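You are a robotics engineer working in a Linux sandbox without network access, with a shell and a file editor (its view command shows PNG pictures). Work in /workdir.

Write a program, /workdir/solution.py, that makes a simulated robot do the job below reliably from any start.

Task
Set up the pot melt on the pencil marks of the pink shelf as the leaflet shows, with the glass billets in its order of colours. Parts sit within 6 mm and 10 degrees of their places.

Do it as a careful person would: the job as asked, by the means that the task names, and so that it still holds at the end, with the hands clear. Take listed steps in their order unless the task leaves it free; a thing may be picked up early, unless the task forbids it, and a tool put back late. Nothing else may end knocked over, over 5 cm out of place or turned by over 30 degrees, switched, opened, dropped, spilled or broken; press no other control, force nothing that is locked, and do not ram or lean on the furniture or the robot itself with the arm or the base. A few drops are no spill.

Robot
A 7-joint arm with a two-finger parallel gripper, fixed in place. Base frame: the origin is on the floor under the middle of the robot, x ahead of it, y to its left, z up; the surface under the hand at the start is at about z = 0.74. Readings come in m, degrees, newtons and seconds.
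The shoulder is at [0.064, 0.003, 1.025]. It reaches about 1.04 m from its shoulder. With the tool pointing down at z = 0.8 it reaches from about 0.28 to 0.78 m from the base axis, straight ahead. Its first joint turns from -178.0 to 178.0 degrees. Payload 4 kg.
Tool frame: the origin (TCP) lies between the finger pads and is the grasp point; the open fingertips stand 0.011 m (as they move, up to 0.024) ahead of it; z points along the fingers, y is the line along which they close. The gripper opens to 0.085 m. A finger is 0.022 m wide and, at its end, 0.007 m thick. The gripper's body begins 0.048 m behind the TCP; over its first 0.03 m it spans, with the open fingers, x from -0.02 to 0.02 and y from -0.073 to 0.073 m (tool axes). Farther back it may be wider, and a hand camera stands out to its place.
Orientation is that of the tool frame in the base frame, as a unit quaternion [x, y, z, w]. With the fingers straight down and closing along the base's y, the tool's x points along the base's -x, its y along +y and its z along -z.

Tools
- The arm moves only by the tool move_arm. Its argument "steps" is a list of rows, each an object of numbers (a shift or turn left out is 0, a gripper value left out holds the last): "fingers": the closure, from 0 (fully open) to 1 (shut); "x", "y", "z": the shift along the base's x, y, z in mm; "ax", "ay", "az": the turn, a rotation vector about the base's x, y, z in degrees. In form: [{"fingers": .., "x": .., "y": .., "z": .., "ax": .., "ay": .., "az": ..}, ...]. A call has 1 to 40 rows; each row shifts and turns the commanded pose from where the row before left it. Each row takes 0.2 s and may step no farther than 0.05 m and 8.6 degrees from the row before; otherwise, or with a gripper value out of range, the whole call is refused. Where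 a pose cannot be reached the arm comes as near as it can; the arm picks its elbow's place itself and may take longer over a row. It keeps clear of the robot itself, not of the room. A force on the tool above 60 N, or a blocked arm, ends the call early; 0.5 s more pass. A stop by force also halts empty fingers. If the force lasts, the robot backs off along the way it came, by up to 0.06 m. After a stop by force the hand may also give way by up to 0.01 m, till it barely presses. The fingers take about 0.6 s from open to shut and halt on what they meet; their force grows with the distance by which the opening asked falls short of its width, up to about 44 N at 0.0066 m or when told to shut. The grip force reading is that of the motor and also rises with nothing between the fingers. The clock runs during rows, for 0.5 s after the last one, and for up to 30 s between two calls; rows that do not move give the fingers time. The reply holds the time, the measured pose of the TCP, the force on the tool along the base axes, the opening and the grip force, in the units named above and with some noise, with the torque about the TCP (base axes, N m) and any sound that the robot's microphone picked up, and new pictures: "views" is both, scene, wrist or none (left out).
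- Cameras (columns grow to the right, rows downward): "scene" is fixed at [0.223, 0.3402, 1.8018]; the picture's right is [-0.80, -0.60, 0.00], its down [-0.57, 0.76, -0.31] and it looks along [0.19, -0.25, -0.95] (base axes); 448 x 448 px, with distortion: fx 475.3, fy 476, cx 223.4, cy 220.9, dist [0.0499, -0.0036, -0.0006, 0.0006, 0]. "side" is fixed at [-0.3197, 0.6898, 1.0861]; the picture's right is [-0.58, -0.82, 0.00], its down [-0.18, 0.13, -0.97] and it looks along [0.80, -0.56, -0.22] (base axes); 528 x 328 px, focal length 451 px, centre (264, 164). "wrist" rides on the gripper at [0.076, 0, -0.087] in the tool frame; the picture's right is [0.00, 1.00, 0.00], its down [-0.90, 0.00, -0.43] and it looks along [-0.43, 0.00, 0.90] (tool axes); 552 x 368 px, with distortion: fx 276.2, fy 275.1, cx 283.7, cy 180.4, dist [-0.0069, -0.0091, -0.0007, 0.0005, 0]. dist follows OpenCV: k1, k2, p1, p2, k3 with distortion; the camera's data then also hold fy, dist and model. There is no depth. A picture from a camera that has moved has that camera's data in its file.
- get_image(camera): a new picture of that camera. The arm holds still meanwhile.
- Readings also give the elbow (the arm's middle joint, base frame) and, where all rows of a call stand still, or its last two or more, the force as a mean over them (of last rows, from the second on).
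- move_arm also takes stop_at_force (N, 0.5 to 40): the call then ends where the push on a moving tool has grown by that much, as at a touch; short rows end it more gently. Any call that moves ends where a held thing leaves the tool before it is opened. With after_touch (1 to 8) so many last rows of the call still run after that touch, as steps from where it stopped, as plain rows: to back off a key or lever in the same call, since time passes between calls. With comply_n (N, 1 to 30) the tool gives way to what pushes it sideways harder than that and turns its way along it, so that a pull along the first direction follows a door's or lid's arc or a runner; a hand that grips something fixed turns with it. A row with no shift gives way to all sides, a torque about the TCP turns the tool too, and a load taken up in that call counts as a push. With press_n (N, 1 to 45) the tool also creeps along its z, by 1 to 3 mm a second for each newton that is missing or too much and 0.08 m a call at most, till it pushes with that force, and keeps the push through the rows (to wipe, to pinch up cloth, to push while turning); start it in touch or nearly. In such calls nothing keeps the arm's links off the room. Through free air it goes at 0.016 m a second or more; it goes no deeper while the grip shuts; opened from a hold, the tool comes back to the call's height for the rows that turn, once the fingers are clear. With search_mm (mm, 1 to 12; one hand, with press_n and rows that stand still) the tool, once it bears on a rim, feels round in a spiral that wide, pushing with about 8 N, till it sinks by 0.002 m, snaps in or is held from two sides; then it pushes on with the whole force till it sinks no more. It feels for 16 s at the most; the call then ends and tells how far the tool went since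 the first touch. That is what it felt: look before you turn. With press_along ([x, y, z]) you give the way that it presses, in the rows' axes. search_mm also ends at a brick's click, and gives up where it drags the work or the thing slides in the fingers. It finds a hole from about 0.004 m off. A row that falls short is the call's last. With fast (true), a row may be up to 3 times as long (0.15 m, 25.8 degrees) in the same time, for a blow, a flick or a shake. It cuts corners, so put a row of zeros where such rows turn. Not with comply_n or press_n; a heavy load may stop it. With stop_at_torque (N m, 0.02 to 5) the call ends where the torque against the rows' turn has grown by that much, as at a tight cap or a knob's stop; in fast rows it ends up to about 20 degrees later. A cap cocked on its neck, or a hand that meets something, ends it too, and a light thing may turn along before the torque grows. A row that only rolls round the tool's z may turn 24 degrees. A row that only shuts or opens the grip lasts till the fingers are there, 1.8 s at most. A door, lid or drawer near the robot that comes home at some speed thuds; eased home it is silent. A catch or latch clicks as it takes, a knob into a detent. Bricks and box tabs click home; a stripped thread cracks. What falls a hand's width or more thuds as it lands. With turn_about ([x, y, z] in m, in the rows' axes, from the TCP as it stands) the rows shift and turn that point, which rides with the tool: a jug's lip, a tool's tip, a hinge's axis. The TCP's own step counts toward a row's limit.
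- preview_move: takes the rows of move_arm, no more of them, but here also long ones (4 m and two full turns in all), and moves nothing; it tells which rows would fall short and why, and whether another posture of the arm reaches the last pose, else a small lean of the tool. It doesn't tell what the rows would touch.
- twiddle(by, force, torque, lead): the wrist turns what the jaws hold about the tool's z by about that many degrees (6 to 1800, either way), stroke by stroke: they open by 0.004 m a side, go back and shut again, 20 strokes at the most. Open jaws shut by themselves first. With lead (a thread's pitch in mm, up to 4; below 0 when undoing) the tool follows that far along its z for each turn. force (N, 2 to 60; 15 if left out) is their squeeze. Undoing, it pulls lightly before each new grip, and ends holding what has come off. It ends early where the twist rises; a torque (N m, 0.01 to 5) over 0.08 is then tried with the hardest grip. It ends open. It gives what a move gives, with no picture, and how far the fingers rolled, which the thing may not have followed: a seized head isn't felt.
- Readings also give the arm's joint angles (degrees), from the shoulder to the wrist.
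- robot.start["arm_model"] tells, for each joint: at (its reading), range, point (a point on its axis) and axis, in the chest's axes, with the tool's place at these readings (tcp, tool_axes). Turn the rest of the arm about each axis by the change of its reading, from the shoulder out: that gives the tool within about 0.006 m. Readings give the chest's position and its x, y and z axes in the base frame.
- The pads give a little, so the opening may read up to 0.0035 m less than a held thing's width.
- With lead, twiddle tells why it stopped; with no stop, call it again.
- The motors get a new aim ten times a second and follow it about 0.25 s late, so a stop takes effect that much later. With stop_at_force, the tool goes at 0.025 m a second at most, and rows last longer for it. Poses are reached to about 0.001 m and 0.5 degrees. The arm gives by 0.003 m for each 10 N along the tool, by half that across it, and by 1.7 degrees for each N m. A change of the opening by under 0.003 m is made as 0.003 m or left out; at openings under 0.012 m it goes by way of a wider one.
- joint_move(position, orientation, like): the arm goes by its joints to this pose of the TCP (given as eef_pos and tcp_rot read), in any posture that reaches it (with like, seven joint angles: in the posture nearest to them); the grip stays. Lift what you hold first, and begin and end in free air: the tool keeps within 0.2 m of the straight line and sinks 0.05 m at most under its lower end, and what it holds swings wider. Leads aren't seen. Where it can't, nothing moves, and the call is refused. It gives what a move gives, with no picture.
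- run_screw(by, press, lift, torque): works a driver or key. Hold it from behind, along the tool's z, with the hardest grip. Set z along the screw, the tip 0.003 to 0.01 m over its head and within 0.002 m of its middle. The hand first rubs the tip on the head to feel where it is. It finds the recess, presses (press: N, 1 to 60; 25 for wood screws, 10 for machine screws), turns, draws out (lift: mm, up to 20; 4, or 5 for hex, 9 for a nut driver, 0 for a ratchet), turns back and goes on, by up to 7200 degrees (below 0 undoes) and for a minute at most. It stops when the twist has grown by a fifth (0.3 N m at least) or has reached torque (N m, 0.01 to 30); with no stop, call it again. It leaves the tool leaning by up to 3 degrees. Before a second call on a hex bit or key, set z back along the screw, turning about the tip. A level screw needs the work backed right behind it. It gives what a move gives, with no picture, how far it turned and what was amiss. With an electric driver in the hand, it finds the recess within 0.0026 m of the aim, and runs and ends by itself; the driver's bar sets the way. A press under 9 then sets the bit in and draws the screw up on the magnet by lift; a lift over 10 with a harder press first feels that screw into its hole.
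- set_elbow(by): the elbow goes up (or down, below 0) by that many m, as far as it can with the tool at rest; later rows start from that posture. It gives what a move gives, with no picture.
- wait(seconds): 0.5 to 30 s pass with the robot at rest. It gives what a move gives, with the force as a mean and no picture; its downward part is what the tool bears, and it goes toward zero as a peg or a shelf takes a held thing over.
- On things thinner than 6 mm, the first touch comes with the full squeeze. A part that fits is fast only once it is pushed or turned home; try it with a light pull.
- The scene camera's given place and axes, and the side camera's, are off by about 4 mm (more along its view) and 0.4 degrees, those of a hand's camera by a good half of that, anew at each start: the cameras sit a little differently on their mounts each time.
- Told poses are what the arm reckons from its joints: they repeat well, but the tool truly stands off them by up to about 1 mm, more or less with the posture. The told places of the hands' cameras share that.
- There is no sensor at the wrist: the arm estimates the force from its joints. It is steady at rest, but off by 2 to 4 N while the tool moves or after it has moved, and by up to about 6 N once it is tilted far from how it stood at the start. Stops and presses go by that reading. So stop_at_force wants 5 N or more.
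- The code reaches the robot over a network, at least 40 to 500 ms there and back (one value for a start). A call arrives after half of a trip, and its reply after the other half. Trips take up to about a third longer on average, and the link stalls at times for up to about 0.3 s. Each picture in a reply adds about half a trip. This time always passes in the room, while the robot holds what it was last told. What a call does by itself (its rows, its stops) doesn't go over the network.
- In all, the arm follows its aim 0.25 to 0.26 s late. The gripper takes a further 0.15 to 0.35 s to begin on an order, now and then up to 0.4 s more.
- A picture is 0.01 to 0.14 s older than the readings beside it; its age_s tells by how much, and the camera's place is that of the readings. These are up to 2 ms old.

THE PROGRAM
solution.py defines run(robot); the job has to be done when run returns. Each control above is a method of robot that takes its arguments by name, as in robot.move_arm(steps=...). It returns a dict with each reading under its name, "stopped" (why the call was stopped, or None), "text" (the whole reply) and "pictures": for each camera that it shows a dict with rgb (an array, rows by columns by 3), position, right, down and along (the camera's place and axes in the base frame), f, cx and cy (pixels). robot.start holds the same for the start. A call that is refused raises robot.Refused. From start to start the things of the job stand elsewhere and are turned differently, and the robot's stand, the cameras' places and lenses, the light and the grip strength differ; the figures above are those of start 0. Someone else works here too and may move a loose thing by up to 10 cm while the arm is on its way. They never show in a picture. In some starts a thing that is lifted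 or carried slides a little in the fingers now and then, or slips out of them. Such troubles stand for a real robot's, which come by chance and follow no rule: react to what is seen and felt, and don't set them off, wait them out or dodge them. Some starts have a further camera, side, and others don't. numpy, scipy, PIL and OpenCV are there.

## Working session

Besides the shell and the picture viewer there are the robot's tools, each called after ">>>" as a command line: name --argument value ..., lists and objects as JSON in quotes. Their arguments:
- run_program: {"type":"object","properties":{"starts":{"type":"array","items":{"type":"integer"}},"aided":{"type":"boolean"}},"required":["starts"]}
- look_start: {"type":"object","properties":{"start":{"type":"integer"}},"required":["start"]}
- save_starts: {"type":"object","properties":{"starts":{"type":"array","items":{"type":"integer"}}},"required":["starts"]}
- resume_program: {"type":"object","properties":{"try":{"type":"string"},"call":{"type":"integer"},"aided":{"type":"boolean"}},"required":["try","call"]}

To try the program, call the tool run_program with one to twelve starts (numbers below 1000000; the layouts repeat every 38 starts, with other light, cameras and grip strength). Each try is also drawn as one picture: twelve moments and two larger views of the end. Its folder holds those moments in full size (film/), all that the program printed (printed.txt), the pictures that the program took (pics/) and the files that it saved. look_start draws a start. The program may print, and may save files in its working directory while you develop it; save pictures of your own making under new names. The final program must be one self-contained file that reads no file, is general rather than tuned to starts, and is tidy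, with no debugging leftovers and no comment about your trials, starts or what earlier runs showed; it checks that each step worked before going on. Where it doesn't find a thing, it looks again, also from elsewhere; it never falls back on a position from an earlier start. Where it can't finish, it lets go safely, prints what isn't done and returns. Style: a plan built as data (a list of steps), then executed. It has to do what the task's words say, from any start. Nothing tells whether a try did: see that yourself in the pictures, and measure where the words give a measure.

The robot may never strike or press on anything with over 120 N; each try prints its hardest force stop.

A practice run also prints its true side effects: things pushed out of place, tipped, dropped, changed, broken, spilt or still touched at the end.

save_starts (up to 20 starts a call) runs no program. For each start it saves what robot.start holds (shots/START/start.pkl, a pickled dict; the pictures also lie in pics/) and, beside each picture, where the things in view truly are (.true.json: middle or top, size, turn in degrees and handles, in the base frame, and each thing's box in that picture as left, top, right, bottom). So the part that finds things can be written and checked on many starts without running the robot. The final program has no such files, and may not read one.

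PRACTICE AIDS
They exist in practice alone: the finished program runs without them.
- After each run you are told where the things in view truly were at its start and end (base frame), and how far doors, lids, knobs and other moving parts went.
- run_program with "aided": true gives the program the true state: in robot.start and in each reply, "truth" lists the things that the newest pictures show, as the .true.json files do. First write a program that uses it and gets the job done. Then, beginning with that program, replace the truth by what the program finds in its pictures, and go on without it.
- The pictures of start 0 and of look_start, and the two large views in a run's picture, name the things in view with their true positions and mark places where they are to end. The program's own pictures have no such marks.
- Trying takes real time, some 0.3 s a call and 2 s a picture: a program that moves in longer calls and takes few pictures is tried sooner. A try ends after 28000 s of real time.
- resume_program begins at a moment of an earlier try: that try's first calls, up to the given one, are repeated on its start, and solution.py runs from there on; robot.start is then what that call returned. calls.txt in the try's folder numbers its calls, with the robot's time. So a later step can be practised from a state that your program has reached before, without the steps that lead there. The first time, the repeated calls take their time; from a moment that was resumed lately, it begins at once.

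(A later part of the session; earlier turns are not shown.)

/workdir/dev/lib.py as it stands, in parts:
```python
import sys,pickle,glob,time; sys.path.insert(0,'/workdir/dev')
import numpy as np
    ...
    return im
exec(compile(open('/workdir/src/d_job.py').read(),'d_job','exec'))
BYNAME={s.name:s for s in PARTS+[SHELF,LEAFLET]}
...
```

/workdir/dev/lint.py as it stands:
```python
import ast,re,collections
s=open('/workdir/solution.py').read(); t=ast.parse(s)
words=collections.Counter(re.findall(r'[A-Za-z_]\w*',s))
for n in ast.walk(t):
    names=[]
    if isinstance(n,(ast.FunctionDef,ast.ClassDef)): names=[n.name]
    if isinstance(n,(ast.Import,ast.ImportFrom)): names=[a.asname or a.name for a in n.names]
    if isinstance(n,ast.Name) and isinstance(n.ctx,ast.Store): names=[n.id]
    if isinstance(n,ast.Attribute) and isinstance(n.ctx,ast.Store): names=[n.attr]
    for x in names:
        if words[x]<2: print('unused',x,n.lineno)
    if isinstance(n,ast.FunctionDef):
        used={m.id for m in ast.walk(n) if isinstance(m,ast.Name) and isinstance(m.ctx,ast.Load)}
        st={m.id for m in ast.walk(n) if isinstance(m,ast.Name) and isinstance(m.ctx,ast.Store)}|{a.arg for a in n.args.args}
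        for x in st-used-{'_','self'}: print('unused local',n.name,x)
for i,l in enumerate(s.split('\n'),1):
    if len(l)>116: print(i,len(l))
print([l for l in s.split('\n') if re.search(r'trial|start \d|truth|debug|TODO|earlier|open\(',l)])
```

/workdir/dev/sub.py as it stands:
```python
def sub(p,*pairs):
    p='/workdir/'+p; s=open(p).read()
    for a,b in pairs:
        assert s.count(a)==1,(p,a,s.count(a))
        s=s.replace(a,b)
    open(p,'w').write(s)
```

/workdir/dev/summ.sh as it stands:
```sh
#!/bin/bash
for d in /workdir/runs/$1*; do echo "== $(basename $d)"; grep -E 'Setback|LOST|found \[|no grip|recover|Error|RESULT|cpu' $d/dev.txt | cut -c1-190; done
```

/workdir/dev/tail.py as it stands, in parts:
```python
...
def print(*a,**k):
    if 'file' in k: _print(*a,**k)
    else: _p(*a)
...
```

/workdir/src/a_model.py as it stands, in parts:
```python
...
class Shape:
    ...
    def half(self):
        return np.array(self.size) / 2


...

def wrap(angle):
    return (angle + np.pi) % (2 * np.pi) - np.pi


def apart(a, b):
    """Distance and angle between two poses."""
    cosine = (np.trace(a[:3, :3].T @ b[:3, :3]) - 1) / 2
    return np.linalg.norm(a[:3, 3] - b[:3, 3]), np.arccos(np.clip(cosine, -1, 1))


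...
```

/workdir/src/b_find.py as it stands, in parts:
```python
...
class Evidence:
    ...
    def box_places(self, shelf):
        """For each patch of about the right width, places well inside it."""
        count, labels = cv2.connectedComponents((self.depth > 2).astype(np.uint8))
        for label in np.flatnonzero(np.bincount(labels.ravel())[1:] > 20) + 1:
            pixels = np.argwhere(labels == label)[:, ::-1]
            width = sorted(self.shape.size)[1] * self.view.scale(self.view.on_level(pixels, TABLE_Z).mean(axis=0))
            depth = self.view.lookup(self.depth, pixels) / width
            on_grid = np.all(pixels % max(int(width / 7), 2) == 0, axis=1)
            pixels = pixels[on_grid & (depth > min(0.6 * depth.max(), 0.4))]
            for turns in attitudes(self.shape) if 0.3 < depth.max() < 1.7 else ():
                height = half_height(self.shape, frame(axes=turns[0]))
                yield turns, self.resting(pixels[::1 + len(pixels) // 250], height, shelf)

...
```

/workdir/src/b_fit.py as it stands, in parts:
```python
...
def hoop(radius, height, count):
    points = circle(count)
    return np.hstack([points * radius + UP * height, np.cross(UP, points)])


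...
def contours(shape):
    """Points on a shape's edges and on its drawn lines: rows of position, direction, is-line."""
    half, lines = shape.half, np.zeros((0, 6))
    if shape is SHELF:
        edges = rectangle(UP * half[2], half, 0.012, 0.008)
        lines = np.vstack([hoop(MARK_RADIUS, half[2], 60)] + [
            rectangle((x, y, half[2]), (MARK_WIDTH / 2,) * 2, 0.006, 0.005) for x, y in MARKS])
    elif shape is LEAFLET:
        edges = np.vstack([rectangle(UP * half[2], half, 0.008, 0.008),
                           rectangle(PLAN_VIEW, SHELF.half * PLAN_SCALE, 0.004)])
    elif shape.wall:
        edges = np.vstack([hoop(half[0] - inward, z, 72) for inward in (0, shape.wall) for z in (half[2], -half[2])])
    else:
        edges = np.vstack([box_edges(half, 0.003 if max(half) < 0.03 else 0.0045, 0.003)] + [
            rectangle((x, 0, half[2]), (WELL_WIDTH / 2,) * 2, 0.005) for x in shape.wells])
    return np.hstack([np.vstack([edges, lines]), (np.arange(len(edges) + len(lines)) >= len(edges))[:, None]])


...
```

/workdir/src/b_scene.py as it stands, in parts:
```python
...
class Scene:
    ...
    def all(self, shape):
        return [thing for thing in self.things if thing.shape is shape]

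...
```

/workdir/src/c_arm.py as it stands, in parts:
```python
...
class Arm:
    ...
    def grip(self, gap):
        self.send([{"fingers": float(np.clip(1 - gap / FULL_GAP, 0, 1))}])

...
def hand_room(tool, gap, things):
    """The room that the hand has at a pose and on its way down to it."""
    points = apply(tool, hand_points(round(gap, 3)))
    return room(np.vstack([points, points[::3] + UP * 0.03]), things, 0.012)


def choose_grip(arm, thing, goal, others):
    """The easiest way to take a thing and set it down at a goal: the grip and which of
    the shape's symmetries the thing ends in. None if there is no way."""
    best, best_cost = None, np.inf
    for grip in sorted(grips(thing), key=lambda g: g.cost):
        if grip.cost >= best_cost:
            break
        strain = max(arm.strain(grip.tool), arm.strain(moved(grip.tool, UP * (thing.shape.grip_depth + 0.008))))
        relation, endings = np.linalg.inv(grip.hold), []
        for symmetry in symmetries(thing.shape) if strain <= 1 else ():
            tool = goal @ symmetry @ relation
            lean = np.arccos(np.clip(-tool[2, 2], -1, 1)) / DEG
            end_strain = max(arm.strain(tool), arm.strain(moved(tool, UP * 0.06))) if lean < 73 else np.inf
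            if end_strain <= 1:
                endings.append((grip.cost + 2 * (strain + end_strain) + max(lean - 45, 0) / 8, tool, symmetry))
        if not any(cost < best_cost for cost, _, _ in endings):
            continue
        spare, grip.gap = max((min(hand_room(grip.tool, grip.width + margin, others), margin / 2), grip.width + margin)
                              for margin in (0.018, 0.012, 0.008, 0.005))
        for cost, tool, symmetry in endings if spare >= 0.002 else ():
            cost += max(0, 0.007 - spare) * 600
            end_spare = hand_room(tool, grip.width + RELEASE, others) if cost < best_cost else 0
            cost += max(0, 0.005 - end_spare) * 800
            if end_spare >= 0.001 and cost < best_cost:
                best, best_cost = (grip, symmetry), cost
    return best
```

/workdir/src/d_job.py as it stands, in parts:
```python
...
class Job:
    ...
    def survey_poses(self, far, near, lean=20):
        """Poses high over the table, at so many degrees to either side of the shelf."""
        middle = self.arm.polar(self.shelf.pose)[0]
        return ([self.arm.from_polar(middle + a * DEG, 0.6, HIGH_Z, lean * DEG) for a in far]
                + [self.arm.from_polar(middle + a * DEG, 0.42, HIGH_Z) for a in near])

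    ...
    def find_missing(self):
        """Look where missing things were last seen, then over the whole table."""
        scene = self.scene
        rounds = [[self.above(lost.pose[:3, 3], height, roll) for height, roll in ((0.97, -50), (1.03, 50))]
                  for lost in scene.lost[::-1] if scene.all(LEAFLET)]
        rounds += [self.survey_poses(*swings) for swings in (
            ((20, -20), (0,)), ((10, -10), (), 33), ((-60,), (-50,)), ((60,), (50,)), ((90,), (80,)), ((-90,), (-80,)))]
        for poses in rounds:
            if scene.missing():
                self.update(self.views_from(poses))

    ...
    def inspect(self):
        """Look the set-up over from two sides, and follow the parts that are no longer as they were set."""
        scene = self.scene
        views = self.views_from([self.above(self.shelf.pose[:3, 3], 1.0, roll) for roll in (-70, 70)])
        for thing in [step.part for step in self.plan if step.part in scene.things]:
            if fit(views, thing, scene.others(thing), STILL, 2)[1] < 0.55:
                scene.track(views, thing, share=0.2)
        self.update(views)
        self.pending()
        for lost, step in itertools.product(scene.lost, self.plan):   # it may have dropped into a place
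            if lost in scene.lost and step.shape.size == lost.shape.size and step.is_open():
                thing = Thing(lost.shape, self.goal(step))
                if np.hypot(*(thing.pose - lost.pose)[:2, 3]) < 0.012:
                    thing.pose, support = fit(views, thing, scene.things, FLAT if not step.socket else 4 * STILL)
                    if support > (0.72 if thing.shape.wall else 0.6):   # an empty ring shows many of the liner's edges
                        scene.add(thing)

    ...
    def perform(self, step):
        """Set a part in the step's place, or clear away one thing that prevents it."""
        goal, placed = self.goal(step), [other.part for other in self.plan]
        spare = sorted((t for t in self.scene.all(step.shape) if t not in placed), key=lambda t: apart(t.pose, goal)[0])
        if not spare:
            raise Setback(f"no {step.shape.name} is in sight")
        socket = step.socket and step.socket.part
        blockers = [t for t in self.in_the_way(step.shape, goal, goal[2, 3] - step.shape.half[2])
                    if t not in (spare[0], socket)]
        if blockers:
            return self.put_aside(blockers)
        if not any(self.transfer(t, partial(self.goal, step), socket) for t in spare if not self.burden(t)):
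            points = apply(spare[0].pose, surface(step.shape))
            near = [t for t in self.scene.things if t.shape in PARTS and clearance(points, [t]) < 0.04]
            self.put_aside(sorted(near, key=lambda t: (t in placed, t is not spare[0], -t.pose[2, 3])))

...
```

>>> run_program --starts '[166,105,144,145,146,147,148,149,151,152,153,154]' --aided true

```text
start 166: the program ran to its end; ended at 549 s after 300 calls; force stops 0; side effects: none; picture: runs/015_start166/film.png
truly, at the start (base frame, m): marked melt shelf middle [0.462, 0.345, 0.747], turned -46.0 degrees; steel melt ring middle [0.24, 0.468, 0.752], turned -31.0 degrees; fibre liner middle [0.572, 0.055, 0.759], turned -68.0 degrees; square shelf prop middle [0.175, 0.377, 0.765], turned 137.0 degrees; square shelf prop middle [0.175, 0.595, 0.765], turned -150.0 degrees; square shelf prop middle [0.694, 0.109, 0.765], turned -125.0 degrees; square shelf prop middle [0.648, -0.037, 0.765], turned 65.0 degrees; bridge bar middle [0.333, 0.553, 0.746], turned 50.0 degrees; bridge bar middle [0.488, 0.552, 0.746], turned -136.0 degrees; four-well crucible middle [0.78, 0.206, 0.755], turned 113.0 degrees; teal glass billet middle [0.617, 0.228, 0.764], turned -45.0 degrees; white glass billet middle [0.824, 0.061, 0.764], turned -37.0 degrees; red glass billet middle [0.512, 0.171, 0.764], turned -61.0 degrees; yellow glass billet middle [0.767, 0.102, 0.764], turned 107.0 degrees
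truly, at the end (base frame, m): marked melt shelf middle [0.462, 0.345, 0.747], turned -46.0 degrees; steel melt ring middle [0.463, 0.345, 0.766], turned -82.0 degrees; fibre liner middle [0.464, 0.345, 0.773], turned 95.0 degrees; square shelf prop middle [0.365, 0.336, 0.779], turned 43.0 degrees; square shelf prop middle [0.477, 0.443, 0.779], turned 133.0 degrees; square shelf prop middle [0.446, 0.249, 0.779], turned -46.0 degrees; square shelf prop middle [0.56, 0.357, 0.779], turned 133.0 degrees; bridge bar middle [0.503, 0.301, 0.81], turned -46.0 degrees; bridge bar middle [0.421, 0.389, 0.81], turned 133.0 degrees; four-well crucible middle [0.461, 0.345, 0.831], turned 134.0 degrees; teal glass billet middle [0.431, 0.376, 0.847], turned -46.0 degrees; white glass billet middle [0.452, 0.356, 0.847], turned -46.0 degrees; red glass billet middle [0.472, 0.335, 0.847], turned -46.0 degrees; yellow glass billet middle [0.49, 0.315, 0.847], turned 44.0 degrees; pot melt leaflet middle [0.651, 0.581, 0.873], turned -46.0 degrees
RESULT undone []

start 105: the program ran to its end; ended at 516 s after 328 calls; force stops 0; side effects: none; picture: runs/015_start105/film.png
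truly, at the start (base frame, m): marked melt shelf middle [0.484, 0.401, 0.747], turned -47.0 degrees; steel melt ring middle [0.178, 0.52, 0.752], turned -38.0 degrees; fibre liner middle [0.628, 0.163, 0.759], turned -44.0 degrees; square shelf prop middle [0.31, 0.478, 0.765], turned -108.0 degrees; square shelf prop middle [0.407, 0.546, 0.765], turned 79.0 degrees; square shelf prop middle [0.404, 0.235, 0.765], turned 129.0 degrees; square shelf prop middle [0.712, 0.075, 0.765], turned 147.0 degrees; bridge bar middle [0.284, 0.62, 0.746], turned 22.0 degrees; bridge bar middle [0.348, 0.668, 0.746], turned 51.0 degrees; four-well crucible middle [0.793, 0.304, 0.755], turned -134.0 degrees; teal glass billet middle [0.763, 0.084, 0.764], turned -19.0 degrees; white glass billet middle [0.676, 0.249, 0.764], turned 11.0 degrees; red glass billet middle [0.669, 0.336, 0.764], turned -156.0 degrees; yellow glass billet middle [0.804, 0.159, 0.764], turned -178.0 degrees
truly, at the end (base frame, m): marked melt shelf middle [0.484, 0.401, 0.747], turned -47.0 degrees; steel melt ring middle [0.485, 0.401, 0.766], turned -85.0 degrees; fibre liner middle [0.485, 0.401, 0.773], turned -11.0 degrees; square shelf prop middle [0.385, 0.392, 0.779], turned -47.0 degrees; square shelf prop middle [0.501, 0.498, 0.779], turned 133.0 degrees; square shelf prop middle [0.468, 0.304, 0.779], turned 43.0 degrees; square shelf prop middle [0.583, 0.411, 0.779], turned -137.0 degrees; bridge bar middle [0.443, 0.445, 0.81], turned -47.0 degrees; bridge bar middle [0.525, 0.357, 0.81], turned -48.0 degrees; four-well crucible middle [0.484, 0.401, 0.831], turned -47.0 degrees; teal glass billet middle [0.457, 0.432, 0.847], turned -47.0 degrees; white glass billet middle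 [0.475, 0.412, 0.847], turned 43.0 degrees; red glass billet middle [0.493, 0.39, 0.847], turned -138.0 degrees; yellow glass billet middle [0.513, 0.371, 0.847], turned -137.0 degrees; pot melt leaflet middle [0.674, 0.643, 0.873], turned -42.0 degrees
RESULT undone []

start 144: the program ran to its end; ended at 562 s after 296 calls; force stops 0; side effects: none; picture: runs/015_start144/film.png
truly, at the start (base frame, m): marked melt shelf middle [0.454, 0.105, 0.747], turned -94.0 degrees; steel melt ring middle [0.413, 0.332, 0.752], turned -100.0 degrees; fibre liner middle [0.359, -0.112, 0.759], turned 9.0 degrees; square shelf prop middle [0.559, 0.472, 0.765], turned -120.0 degrees; square shelf prop middle [0.473, 0.455, 0.765], turned 27.0 degrees; square shelf prop middle [0.531, -0.15, 0.765], turned -15.0 degrees; square shelf prop middle [0.481, -0.108, 0.765], turned -166.0 degrees; bridge bar middle [0.612, 0.275, 0.746], turned 0.0 degrees; bridge bar middle [0.355, 0.518, 0.746], turned 3.0 degrees; four-well crucible middle [0.664, -0.25, 0.755], turned -125.0 degrees; teal glass billet middle [0.413, -0.312, 0.764], turned 152.0 degrees; white glass billet middle [0.43, -0.228, 0.764], turned -81.0 degrees; red glass billet middle [0.59, -0.071, 0.764], turned -122.0 degrees; yellow glass billet middle [0.283, 0.057, 0.764], turned 0.0 degrees
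truly, at the end (base frame, m): marked melt shelf middle [0.454, 0.106, 0.747], turned -94.0 degrees; steel melt ring middle [0.454, 0.105, 0.766], turned 166.0 degrees; fibre liner middle [0.455, 0.104, 0.773], turned 164.0 degrees; square shelf prop middle [0.528, 0.041, 0.779], turned -94.0 degrees; square shelf prop middle [0.537, 0.16, 0.779], turned -94.0 degrees; square shelf prop middle [0.371, 0.052, 0.779], turned 86.0 degrees; square shelf prop middle [0.381, 0.171, 0.779], turned -94.0 degrees; bridge bar middle [0.458, 0.165, 0.81], turned -94.0 degrees; bridge bar middle [0.451, 0.046, 0.81], turned -94.0 degrees; four-well crucible middle [0.455, 0.106, 0.831], turned -93.0 degrees; teal glass billet middle [0.457, 0.147, 0.847], turned -93.0 degrees; white glass billet middle [0.456, 0.119, 0.847], turned 87.0 degrees; red glass billet middle [0.455, 0.091, 0.847], turned -3.0 degrees; yellow glass billet middle [0.453, 0.064, 0.847], turned -4.0 degrees; pot melt leaflet middle [0.778, 0.133, 0.873], turned -87.0 degrees
RESULT undone []

start 145: the program ran to its end; ended at 495 s after 324 calls; force stops 0; side effects: none; picture: runs/015_start145/film.png
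truly, at the start (base frame, m): marked melt shelf middle [0.43, 0.282, 0.747], turned -49.0 degrees; steel melt ring middle [0.235, 0.423, 0.752], turned 48.0 degrees; fibre liner middle [0.591, 0.156, 0.759], turned 46.0 degrees; square shelf prop middle [0.116, 0.473, 0.765], turned 132.0 degrees; square shelf prop middle [0.096, 0.381, 0.765], turned -36.0 degrees; square shelf prop middle [0.409, 0.076, 0.765], turned -41.0 degrees; square shelf prop middle [0.612, 0.025, 0.765], turned -113.0 degrees; bridge bar middle [0.283, 0.538, 0.746], turned 48.0 degrees; bridge bar middle [0.361, 0.603, 0.746], turned -128.0 degrees; four-well crucible middle [0.75, 0.183, 0.755], turned 146.0 degrees; teal glass billet middle [0.506, 0.016, 0.764], turned 141.0 degrees; white glass billet middle [0.618, -0.056, 0.764], turned 25.0 degrees; red glass billet middle [0.681, 0.073, 0.764], turned 25.0 degrees; yellow glass billet middle [0.548, 0.43, 0.764], turned -56.0 degrees
truly, at the end (base frame, m): marked melt shelf middle [0.43, 0.282, 0.747], turned -49.0 degrees; steel melt ring middle [0.43, 0.282, 0.766], turned -1.0 degrees; fibre liner middle [0.431, 0.283, 0.773], turned -150.0 degrees; square shelf prop middle [0.45, 0.378, 0.779], turned 40.0 degrees; square shelf prop middle [0.528, 0.288, 0.779], turned -139.0 degrees; square shelf prop middle [0.333, 0.277, 0.779], turned 41.0 degrees; square shelf prop middle [0.411, 0.188, 0.779], turned -49.0 degrees; bridge bar middle [0.391, 0.328, 0.81], turned -49.0 degrees; bridge bar middle [0.47, 0.237, 0.81], turned 131.0 degrees; four-well crucible middle [0.431, 0.282, 0.831], turned 131.0 degrees; teal glass billet middle [0.404, 0.312, 0.847], turned 131.0 degrees; white glass billet middle [0.423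, 0.292, 0.847], turned 41.0 degrees; red glass billet middle [0.441, 0.27, 0.847], turned 41.0 degrees; yellow glass billet middle [0.458, 0.249, 0.847], turned -139.0 degrees; pot melt leaflet middle [0.624, 0.558, 0.873], turned -48.0 degrees
RESULT undone []

start 146: the program ran to its end; ended at 494 s after 298 calls; force stops 0; side effects: none; picture: runs/015_start146/film.png
truly, at the start (base frame, m): marked melt shelf middle [0.364, 0.435, 0.747], turned -45.0 degrees; steel melt ring middle [0.174, 0.55, 0.752], turned -54.0 degrees; fibre liner middle [0.442, 0.191, 0.759], turned 148.0 degrees; square shelf prop middle [0.032, 0.618, 0.765], turned 83.0 degrees; square shelf prop middle [0.067, 0.494, 0.765], turned -154.0 degrees; square shelf prop middle [0.481, 0.313, 0.765], turned -104.0 degrees; square shelf prop middle [0.598, 0.206, 0.765], turned 79.0 degrees; bridge bar middle [0.215, 0.662, 0.746], turned 44.0 degrees; bridge bar middle [0.312, 0.782, 0.746], turned -53.0 degrees; four-well crucible middle [0.54, 0.025, 0.755], turned 152.0 degrees; teal glass billet middle [0.689, 0.306, 0.764], turned 12.0 degrees; white glass billet middle [0.335, 0.617, 0.764], turned 161.0 degrees; red glass billet middle [0.34, 0.256, 0.764], turned 123.0 degrees; yellow glass billet middle [0.449, 0.565, 0.764], turned 55.0 degrees
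truly, at the end (base frame, m): marked melt shelf middle [0.364, 0.435, 0.747], turned -45.0 degrees; steel melt ring middle [0.364, 0.435, 0.766], turned 61.0 degrees; fibre liner middle [0.364, 0.435, 0.773], turned -112.0 degrees; square shelf prop middle [0.377, 0.533, 0.779], turned -45.0 degrees; square shelf prop middle [0.267, 0.423, 0.779], turned 135.0 degrees; square shelf prop middle [0.352, 0.338, 0.779], turned -45.0 degrees; square shelf prop middle [0.463, 0.449, 0.779], turned 134.0 degrees; bridge bar middle [0.32, 0.477, 0.81], turned -45.0 degrees; bridge bar middle [0.406, 0.392, 0.81], turned 135.0 degrees; four-well crucible middle [0.364, 0.435, 0.831], turned -45.0 degrees; teal glass billet middle [0.334, 0.463, 0.847], turned 44.0 degrees; white glass billet middle [0.355, 0.444, 0.847], turned -135.0 degrees; red glass billet middle [0.372, 0.426, 0.847], turned 135.0 degrees; yellow glass billet middle [0.393, 0.405, 0.847], turned -45.0 degrees; pot melt leaflet middle [0.585, 0.635, 0.873], turned -43.0 degrees
RESULT undone []

start 147: the program ran to its end; ended at 489 s after 299 calls; force stops 0; side effects: none; picture: runs/015_start147/film.png
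truly, at the start (base frame, m): marked melt shelf middle [0.445, 0.089, 0.747], turned 6.0 degrees; steel melt ring middle [0.427, 0.345, 0.752], turned -149.0 degrees; fibre liner middle [0.388, -0.129, 0.759], turned -87.0 degrees; square shelf prop middle [0.306, 0.497, 0.765], turned 90.0 degrees; square shelf prop middle [0.288, 0.31, 0.765], turned 160.0 degrees; square shelf prop middle [0.416, -0.228, 0.765], turned -170.0 degrees; square shelf prop middle [0.511, -0.126, 0.765], turned 44.0 degrees; bridge bar middle [0.418, 0.556, 0.746], turned -81.0 degrees; bridge bar middle [0.61, 0.351, 0.746], turned -13.0 degrees; four-well crucible middle [0.571, -0.144, 0.755], turned -89.0 degrees; teal glass billet middle [0.65, -0.132, 0.764], turned 42.0 degrees; white glass billet middle [0.397, -0.274, 0.764], turned 156.0 degrees; red glass billet middle [0.482, -0.076, 0.764], turned -6.0 degrees; yellow glass billet middle [0.611, 0.166, 0.764], turned 176.0 degrees
truly, at the end (base frame, m): marked melt shelf middle [0.445, 0.089, 0.747], turned 6.0 degrees; steel melt ring middle [0.447, 0.09, 0.766], turned 177.0 degrees; fibre liner middle [0.447, 0.089, 0.773], turned 0.0 degrees; square shelf prop middle [0.497, 0.174, 0.779], turned 96.0 degrees; square shelf prop middle [0.378, 0.161, 0.779], turned -84.0 degrees; square shelf prop middle [0.514, 0.021, 0.779], turned 6.0 degrees; square shelf prop middle [0.394, 0.007, 0.779], turned -174.0 degrees; bridge bar middle [0.506, 0.096, 0.81], turned 6.0 degrees; bridge bar middle [0.386, 0.084, 0.81], turned 6.0 degrees; four-well crucible middle [0.447, 0.09, 0.831], turned 6.0 degrees; teal glass billet middle [0.407, 0.086, 0.847], turned 96.0 degrees; white glass billet middle [0.434, 0.088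, 0.847], turned -174.0 degrees; red glass billet middle [0.46, 0.091, 0.847], turned -84.0 degrees; yellow glass billet middle [0.49, 0.096, 0.847], turned 6.0 degrees; pot melt leaflet middle [0.788, 0.17, 0.873], turned -81.0 degrees
RESULT undone []

start 148: the program ran to its end; ended at 526 s after 313 calls; force stops 0; side effects: none; picture: runs/015_start148/film.png
truly, at the start (base frame, m): marked melt shelf middle [0.494, -0.103, 0.747], turned -87.0 degrees; steel melt ring middle [0.32, 0.134, 0.752], turned -96.0 degrees; fibre liner middle [0.33, -0.343, 0.759], turned 77.0 degrees; square shelf prop middle [0.493, 0.351, 0.765], turned -38.0 degrees; square shelf prop middle [0.606, 0.154, 0.765], turned -84.0 degrees; square shelf prop middle [0.28, -0.074, 0.765], turned -36.0 degrees; square shelf prop middle [0.411, -0.572, 0.765], turned 14.0 degrees; bridge bar middle [0.473, 0.157, 0.746], turned -18.0 degrees; bridge bar middle [0.561, 0.176, 0.746], turned -3.0 degrees; four-well crucible middle [0.717, -0.413, 0.755], turned -28.0 degrees; teal glass billet middle [0.519, -0.295, 0.764], turned -96.0 degrees; white glass billet middle [0.449, -0.419, 0.764], turned -97.0 degrees; red glass billet middle [0.477, -0.516, 0.764], turned 82.0 degrees; yellow glass billet middle [0.347, -0.501, 0.764], turned 56.0 degrees; pot melt leaflet middle [0.758, -0.095, 0.873], turned -85.0 degrees
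truly, at the end (base frame, m): marked melt shelf middle [0.494, -0.103, 0.747], turned -87.0 degrees; steel melt ring middle [0.496, -0.104, 0.766], turned -164.0 degrees; fibre liner middle [0.496, -0.105, 0.773], turned 149.0 degrees; square shelf prop middle [0.571, -0.039, 0.779], turned 3.0 degrees; square shelf prop middle [0.421, -0.167, 0.779], turned -178.0 degrees; square shelf prop middle [0.413, -0.047, 0.779], turned 3.0 degrees; square shelf prop middle [0.577, -0.16, 0.779], turned 3.0 degrees; bridge bar middle [0.498, -0.164, 0.81], turned -87.0 degrees; bridge bar middle [0.491, -0.044, 0.81], turned -87.0 degrees; four-well crucible middle [0.495, -0.104, 0.831], turned -87.0 degrees; teal glass billet middle [0.493, -0.063, 0.847], turned -87.0 degrees; white glass billet middle [0.494, -0.09, 0.847], turned -87.0 degrees; red glass billet middle [0.496, -0.119, 0.847], turned 4.0 degrees; yellow glass billet middle [0.498, -0.145, 0.847], turned 93.0 degrees; pot melt leaflet middle [0.758, -0.095, 0.873], turned -85.0 degrees
RESULT undone []

start 149: the program ran to its end; ended at 562 s after 318 calls; force stops 0; side effects: none; picture: runs/015_start149/film.png
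truly, at the start (base frame, m): marked melt shelf middle [0.35, 0.415, 0.747], turned -48.0 degrees; steel melt ring middle [0.095, 0.54, 0.752], turned 125.0 degrees; fibre liner middle [0.671, 0.047, 0.759], turned 136.0 degrees; square shelf prop middle [0.062, 0.721, 0.765], turned 175.0 degrees; square shelf prop middle [0.357, 0.658, 0.765], turned -107.0 degrees; square shelf prop middle [0.671, 0.372, 0.765], turned -120.0 degrees; square shelf prop middle [0.761, 0.245, 0.765], turned 26.0 degrees; bridge bar middle [0.19, 0.619, 0.746], turned 43.0 degrees; bridge bar middle [0.251, 0.81, 0.746], turned -37.0 degrees; four-well crucible middle [0.621, 0.309, 0.755], turned 128.0 degrees; teal glass billet middle [0.558, 0.175, 0.764], turned 66.0 degrees; white glass billet middle [0.581, 0.442, 0.764], turned 145.0 degrees; red glass billet middle [0.603, 0.218, 0.764], turned 16.0 degrees; yellow glass billet middle [0.481, 0.511, 0.764], turned -14.0 degrees
truly, at the end (base frame, m): marked melt shelf middle [0.35, 0.415, 0.747], turned -48.0 degrees; steel melt ring middle [0.35, 0.415, 0.766], turned 78.0 degrees; fibre liner middle [0.35, 0.416, 0.773], turned 71.0 degrees; square shelf prop middle [0.368, 0.513, 0.779], turned -139.0 degrees; square shelf prop middle [0.251, 0.409, 0.779], turned -48.0 degrees; square shelf prop middle [0.33, 0.319, 0.779], turned -49.0 degrees; square shelf prop middle [0.448, 0.422, 0.779], turned 132.0 degrees; bridge bar middle [0.31, 0.461, 0.81], turned -49.0 degrees; bridge bar middle [0.39, 0.371, 0.81], turned 131.0 degrees; four-well crucible middle [0.351, 0.416, 0.831], turned -48.0 degrees; teal glass billet middle [0.322, 0.448, 0.847], turned -139.0 degrees; white glass billet middle [0.342,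 0.426, 0.847], turned -48.0 degrees; red glass billet middle [0.36, 0.404, 0.847], turned 42.0 degrees; yellow glass billet middle [0.379, 0.384, 0.847], turned 41.0 degrees; pot melt leaflet middle [0.587, 0.647, 0.873], turned -47.0 degrees
RESULT undone []

start 151: the program ran to its end; ended at 497 s after 289 calls; force stops 0; side effects: none; picture: runs/015_start151/film.png
truly, at the start (base frame, m): marked melt shelf middle [0.465, 0.0, 0.747], turned -90.0 degrees; steel melt ring middle [0.428, 0.225, 0.752], turned 81.0 degrees; fibre liner middle [0.418, -0.352, 0.759], turned 107.0 degrees; square shelf prop middle [0.535, 0.27, 0.765], turned 130.0 degrees; square shelf prop middle [0.384, 0.341, 0.765], turned 159.0 degrees; square shelf prop middle [0.6, -0.213, 0.765], turned 24.0 degrees; square shelf prop middle [0.301, -0.395, 0.765], turned 121.0 degrees; bridge bar middle [0.596, 0.437, 0.746], turned -112.0 degrees; bridge bar middle [0.691, 0.297, 0.746], turned -70.0 degrees; four-well crucible middle [0.688, -0.344, 0.755], turned -164.0 degrees; teal glass billet middle [0.543, -0.307, 0.764], turned -67.0 degrees; white glass billet middle [0.428, -0.151, 0.764], turned 102.0 degrees; red glass billet middle [0.61, -0.116, 0.764], turned 161.0 degrees; yellow glass billet middle [0.473, -0.177, 0.764], turned 150.0 degrees
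truly, at the end (base frame, m): marked melt shelf middle [0.465, 0.0, 0.747], turned -90.0 degrees; steel melt ring middle [0.466, 0.0, 0.766], turned -9.0 degrees; fibre liner middle [0.465, 0.0, 0.773], turned -112.0 degrees; square shelf prop middle [0.387, 0.06, 0.779], turned 180.0 degrees; square shelf prop middle [0.544, 0.06, 0.779], turned -180.0 degrees; square shelf prop middle [0.388, -0.06, 0.779], turned 90.0 degrees; square shelf prop middle [0.544, -0.06, 0.779], turned 180.0 degrees; bridge bar middle [0.466, -0.06, 0.81], turned -90.0 degrees; bridge bar middle [0.465, 0.06, 0.81], turned -90.0 degrees; four-well crucible middle [0.465, 0.0, 0.831], turned -90.0 degrees; teal glass billet middle [0.465, 0.041, 0.847], turned -90.0 degrees; white glass billet middle [0.465, 0.014, 0.847], turned 90.0 degrees; red glass billet middle [0.466, -0.013, 0.847], turned 91.0 degrees; yellow glass billet middle [0.465, -0.041, 0.847], turned -180.0 degrees; pot melt leaflet middle [0.761, 0.022, 0.873], turned -91.0 degrees
RESULT undone []

start 152: the program ran to its end; ended at 457 s after 301 calls; force stops 0; side effects: none; picture: runs/015_start152/film.png
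truly, at the start (base frame, m): marked melt shelf middle [0.465, 0.1, 0.747], turned -90.0 degrees; steel melt ring middle [0.387, 0.371, 0.752], turned -89.0 degrees; fibre liner middle [0.349, -0.159, 0.759], turned -24.0 degrees; square shelf prop middle [0.266, 0.209, 0.765], turned -136.0 degrees; square shelf prop middle [0.373, 0.274, 0.765], turned -2.0 degrees; square shelf prop middle [0.293, 0.048, 0.765], turned -175.0 degrees; square shelf prop middle [0.619, -0.101, 0.765], turned -108.0 degrees; bridge bar middle [0.633, 0.295, 0.746], turned -66.0 degrees; bridge bar middle [0.472, 0.485, 0.746], turned -93.0 degrees; four-well crucible middle [0.524, -0.108, 0.755], turned -93.0 degrees; teal glass billet middle [0.631, 0.078, 0.764], turned -19.0 degrees; white glass billet middle [0.313, -0.016, 0.764], turned 132.0 degrees; red glass billet middle [0.569, -0.303, 0.764], turned 98.0 degrees; yellow glass billet middle [0.617, 0.155, 0.764], turned -174.0 degrees; pot melt leaflet middle [0.774, 0.013, 0.873], turned -87.0 degrees
truly, at the end (base frame, m): marked melt shelf middle [0.465, 0.1, 0.747], turned -90.0 degrees; steel melt ring middle [0.465, 0.099, 0.766], turned -179.0 degrees; fibre liner middle [0.464, 0.099, 0.773], turned 8.0 degrees; square shelf prop middle [0.543, 0.04, 0.779], turned -90.0 degrees; square shelf prop middle [0.389, 0.16, 0.779], turned -90.0 degrees; square shelf prop middle [0.387, 0.041, 0.779], turned -90.0 degrees; square shelf prop middle [0.544, 0.16, 0.779], turned -90.0 degrees; bridge bar middle [0.466, 0.16, 0.81], turned -90.0 degrees; bridge bar middle [0.465, 0.04, 0.81], turned -90.0 degrees; four-well crucible middle [0.466, 0.102, 0.831], turned 90.0 degrees; teal glass billet middle [0.466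, 0.145, 0.847], turned 90.0 degrees; white glass billet middle [0.465, 0.116, 0.847], turned 90.0 degrees; red glass billet middle [0.466, 0.089, 0.847], turned -90.0 degrees; yellow glass billet middle [0.467, 0.059, 0.847], turned -91.0 degrees; pot melt leaflet middle [0.774, 0.013, 0.873], turned -87.0 degrees
RESULT undone []

start 153: the program ran to its end; ended at 457 s after 289 calls; force stops 0; side effects: none; picture: runs/015_start153/film.png
truly, at the start (base frame, m): marked melt shelf middle [0.329, 0.4, 0.747], turned -45.0 degrees; steel melt ring middle [0.05, 0.464, 0.752], turned -9.0 degrees; fibre liner middle [0.462, 0.124, 0.759], turned 49.0 degrees; square shelf prop middle [0.182, 0.77, 0.765], turned 138.0 degrees; square shelf prop middle [-0.08, 0.553, 0.765], turned -128.0 degrees; square shelf prop middle [0.684, 0.12, 0.765], turned 9.0 degrees; square shelf prop middle [0.601, 0.112, 0.765], turned 104.0 degrees; bridge bar middle [-0.024, 0.704, 0.746], turned 147.0 degrees; bridge bar middle [0.201, 0.638, 0.746], turned -5.0 degrees; four-well crucible middle [0.522, 0.208, 0.755], turned 133.0 degrees; teal glass billet middle [0.635, 0.278, 0.764], turned -135.0 degrees; white glass billet middle [0.237, 0.271, 0.764], turned 37.0 degrees; red glass billet middle [0.275, 0.231, 0.764], turned -70.0 degrees; yellow glass billet middle [0.529, 0.279, 0.764], turned -121.0 degrees; pot melt leaflet middle [0.486, 0.68, 0.873], turned -46.0 degrees
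truly, at the end (base frame, m): marked melt shelf middle [0.329, 0.4, 0.747], turned -45.0 degrees; steel melt ring middle [0.33, 0.4, 0.766], turned -55.0 degrees; fibre liner middle [0.329, 0.4, 0.773], turned 134.0 degrees; square shelf prop middle [0.341, 0.497, 0.779], turned -135.0 degrees; square shelf prop middle [0.232, 0.388, 0.779], turned 135.0 degrees; square shelf prop middle [0.427, 0.413, 0.779], turned -46.0 degrees; square shelf prop middle [0.317, 0.303, 0.779], turned 46.0 degrees; bridge bar middle [0.371, 0.358, 0.81], turned 135.0 degrees; bridge bar middle [0.286, 0.441, 0.81], turned -45.0 degrees; four-well crucible middle [0.329, 0.4, 0.831], turned -45.0 degrees; teal glass billet middle [0.298, 0.43, 0.847], turned 45.0 degrees; white glass billet middle [0.319, 0.41, 0.847], turned 45.0 degrees; red glass billet middle [0.34, 0.389, 0.847], turned -45.0 degrees; yellow glass billet middle [0.358, 0.37, 0.847], turned -45.0 degrees; pot melt leaflet middle [0.486, 0.68, 0.873], turned -46.0 degrees
RESULT undone []

start 154: the program ran to its end; ended at 518 s after 294 calls; force stops 0; side effects: none; picture: runs/015_start154/film.png
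truly, at the start (base frame, m): marked melt shelf middle [0.435, 0.362, 0.747], turned 152.0 degrees; steel melt ring middle [0.225, 0.55, 0.752], turned 14.0 degrees; fibre liner middle [0.58, 0.191, 0.759], turned -45.0 degrees; square shelf prop middle [0.178, 0.702, 0.765], turned 22.0 degrees; square shelf prop middle [0.369, 0.744, 0.765], turned -31.0 degrees; square shelf prop middle [0.578, 0.028, 0.765], turned -39.0 degrees; square shelf prop middle [0.667, 0.043, 0.765], turned 103.0 degrees; bridge bar middle [0.326, 0.618, 0.746], turned 48.0 degrees; bridge bar middle [0.359, 0.664, 0.746], turned 48.0 degrees; four-well crucible middle [0.758, 0.28, 0.755], turned -29.0 degrees; teal glass billet middle [0.903, 0.262, 0.764], turned -171.0 degrees; white glass billet middle [0.603, 0.475, 0.764], turned 29.0 degrees; red glass billet middle [0.648, 0.132, 0.764], turned 90.0 degrees; yellow glass billet middle [0.653, 0.274, 0.764], turned 92.0 degrees
truly, at the end (base frame, m): marked melt shelf middle [0.435, 0.362, 0.747], turned 152.0 degrees; steel melt ring middle [0.435, 0.363, 0.766], turned 146.0 degrees; fibre liner middle [0.435, 0.363, 0.773], turned -4.0 degrees; square shelf prop middle [0.524, 0.403, 0.779], turned -28.0 degrees; square shelf prop middle [0.42, 0.46, 0.779], turned -118.0 degrees; square shelf prop middle [0.345, 0.323, 0.779], turned 62.0 degrees; square shelf prop middle [0.451, 0.267, 0.779], turned 61.0 degrees; bridge bar middle [0.382, 0.391, 0.81], turned -29.0 degrees; bridge bar middle [0.488, 0.333, 0.81], turned -28.0 degrees; four-well crucible middle [0.436, 0.362, 0.831], turned -28.0 degrees; teal glass billet middle [0.4, 0.383, 0.847], turned 151.0 degrees; white glass billet middle [0.423, 0.368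, 0.847], turned -29.0 degrees; red glass billet middle [0.449, 0.354, 0.847], turned 62.0 degrees; yellow glass billet middle [0.472, 0.341, 0.847], turned 62.0 degrees; pot melt leaflet middle [0.655, 0.666, 0.873], turned -35.0 degrees
RESULT undone []
```

```bash
cd /workdir; dev/summ.sh 015 | grep -v cpu; cd dev; python judge.py 015; grep -h inhand ../runs/015*/dev.txt | python -c "
import sys,re
for l in sys.stdin:
    v=[float(x) for x in re.findall(r'-?\d+\.\d',l)]
    if abs(v[2])>7 or abs(v[4])>4 or (len(v)>8 and max(map(abs,v[6:9]))>5): print(l.strip())
"
```

```text
== 015_start105
[296] Setback: the move was stopped: stopped in row 4: the held thing left the tool; the commanded pose is now the measured one
[296]    recover: gap 0.0 tool [387.4, 623.7, 862.8] origin [348.5, 667.5, 746.0]
[296]   LOST bridge bar [385.3, 626.4, 841.4] pic 40 recover err [37.3, -41.6, 95.4] tilt 0
[323]   found [('bridge bar', 'err [0.4, -0.3, 0.0] tilt 0')] missing [] pic 44
[515] RESULT undone []
== 015_start144
[561] RESULT undone []
== 015_start145
[99] Setback: the move was stopped: stopped in row 5: the held thing left the tool; the commanded pose is now the measured one
[99]    recover: gap 0.0 tool [298.1, 422.4, 834.3] origin [234.5, 422.5, 752.5]
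[99]   LOST steel ring [234.6, 422.8, 817.3] pic 15 recover err [-0.4, -0.2, 65.3] tilt 0
[112]   found [('steel ring', 'err [0.1, 0.3, 0.5] tilt 0')] missing [] pic 17
[494] RESULT undone []
== 015_start146
[494] RESULT undone []
== 015_start147
[489] RESULT undone []
== 015_start148
[278]   LOST bridge bar [474.3, 157.4, 746.0] pic 35 track err [48.3, -25.6, 0.0] tilt 0
[278] Setback: the bridge bar or a thing next to it is not where it was
[305]   found [('bridge bar', 'err [0.8, 0.2, 0.0] tilt 0')] missing [] pic 39
[526] RESULT undone []
== 015_start149
[312] Setback: the move was stopped: stopped in row 4: the held thing left the tool; the commanded pose is now the measured one
[312]    recover: gap 0.0 tool [245.2, 803.5, 827.4] origin [250.8, 809.6, 746.0]
[312]   LOST bridge bar [249.4, 809.2, 805.1] pic 39 recover err [-1.6, -0.8, 59.1] tilt 0
[335]   found [('bridge bar', 'err [1.0, -0.1, 0.0] tilt 0')] missing [] pic 41
[562] RESULT undone []
== 015_start151
[497] RESULT undone []
== 015_start152
[295]   LOST white billet [319.3, -11.2, 764.0] pic 42 track err [6.3, 4.8, 0.0] tilt 0
[295]   found [('white billet', 'err [1.6, -0.6, 0.0] tilt 0')] missing [] pic 42
[457] RESULT undone []
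== 015_start153
[457] RESULT undone []
== 015_start154
[518] RESULT undone []
== 015_start166
[548] RESULT undone []
art105 n=15 worst 1.7 mm (teal glass billet) 1 deg (red glass billet)
art144 n=15 worst 2.2 mm (fibre liner) 1 deg (white glass billet)
art145 n=15 worst 2.5 mm (square shelf prop) 1 deg (square shelf prop)
art146 n=15 worst 2.1 mm (red glass billet) 1 deg (teal glass billet)
art147 n=15 worst 4.2 mm (yellow glass billet) 0 deg (yellow glass billet)
art148 n=15 worst 2.8 mm (fibre liner) 1 deg (square shelf prop)
art149 n=15 worst 2.3 mm (square shelf prop) 1 deg (yellow glass billet)
art151 n=15 worst 1.4 mm (red glass billet) 1 deg (red glass billet)
art152 n=15 worst 3.2 mm (teal glass billet) 1 deg (yellow glass billet)
art153 n=15 worst 1.6 mm (red glass billet) 1 deg (square shelf prop)
art154 n=15 worst 2.4 mm (teal glass billet) 1 deg (white glass billet)
art166 n=15 worst 2.2 mm (square shelf prop) 1 deg (square shelf prop)
[467]    inhand [-0.1, -0.6, 14.3] [1.0, 0.0, 0.0] err [-0.1, 0.4, 0.6] tilt 2 pic 61
[310]    inhand [-0.2, -0.1, 8.2] [0.2, 0.1, -0.0] err [0.1, -0.1, -0.8] tilt 0 pic 44
[434]    inhand [0.4, 0.2, 11.6] [-0.3, 9.5, 0.0] err [0.5, -1.8, -3.9] tilt 11 pic 60
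[261]    inhand [-0.4, -0.1, 14.8] [0.1, -0.4, -0.1] err [1.1, 1.5, 4.0] tilt 3 pic 32
[420]    inhand [0.0, -0.1, 11.4] [-0.0, 0.1, -0.0] err [-1.7, 0.9, -3.4] tilt 0 pic 52
```

```bash
cd /workdir; cat > /tmp/e.py <<'E'
import sys; sys.path.insert(0,'/workdir/dev')
from sub import sub
sub('src/a_model.py',('''def wrap(angle):
    return (angle + np.pi) % (2 * np.pi) - np.pi


''',''))
sub('src/b_find.py',('''        count, labels = cv2.connectedComponents((self.depth > 2).astype(np.uint8))
''','''        labels = cv2.connectedComponents((self.depth > 2).astype(np.uint8))[1]
'''))
sub('src/b_fit.py',('''        edges = np.vstack([hoop(half[0] - inward, z, 72) for inward in (0, shape.wall) for z in (half[2], -half[2])])
''','''        edges = np.vstack([hoop(half[0] - inward, z, 72)
                           for inward in (0, shape.wall) for z in (half[2], -half[2])])
'''))
sub('src/c_arm.py',('''        spare, grip.gap = max((min(hand_room(grip.tool, grip.width + margin, others), margin / 2), grip.width + margin)
                              for margin in (0.018, 0.012, 0.008, 0.005))
''','''        spare, grip.gap = max((min(hand_room(grip.tool, gap, others), (gap - grip.width) / 2), gap)
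                              for gap in grip.width + np.array([0.018, 0.012, 0.008, 0.005]))
'''))
sub('src/d_job.py',('''        rounds += [self.survey_poses(*swings) for swings in (
            ((20, -20), (0,)), ((10, -10), (), 33), ((-60,), (-50,)), ((60,), (50,)), ((90,), (80,)), ((-90,), (-80,)))]
''','''        rounds += [self.survey_poses((20, -20), (0,)), self.survey_poses((10, -10), (), lean=33)]
        rounds += [self.survey_poses([far], [near]) for far, near in ((-60, -50), (60, 50), (90, 80), (-90, -80))]
'''),
('''                    if support > (0.72 if thing.shape.wall else 0.6):   # an empty ring shows many of the liner's edges
''','''                    if support > (0.72 if thing.shape.wall else 0.6):   # a ring has many of the liner's edges
'''),
('''        spare = sorted((t for t in self.scene.all(step.shape) if t not in placed), key=lambda t: apart(t.pose, goal)[0])
''','''        spare = sorted((t for t in self.scene.all(step.shape) if t not in placed),
                       key=lambda t: apart(t.pose, goal)[0])
'''))
E
python /tmp/e.py; ./build.sh; python dev/lint.py | head -8; grep -n "wrap(" dev/tail.py | grep -v _wrap; ./build.sh dev/tail.py
```

```text
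1471 solution.py
unused run 1469
['    def is_open(self):', '    def in_the_open(self, view, thing):', '                        and any(self.in_the_open(view, thing) for view in views):', '            if lost in scene.lost and step.shape.size == lost.shape.size and step.is_open():', '            for thing in self.scene.all(step.shape) if step.is_open() else ():']
1523 solution.py
```

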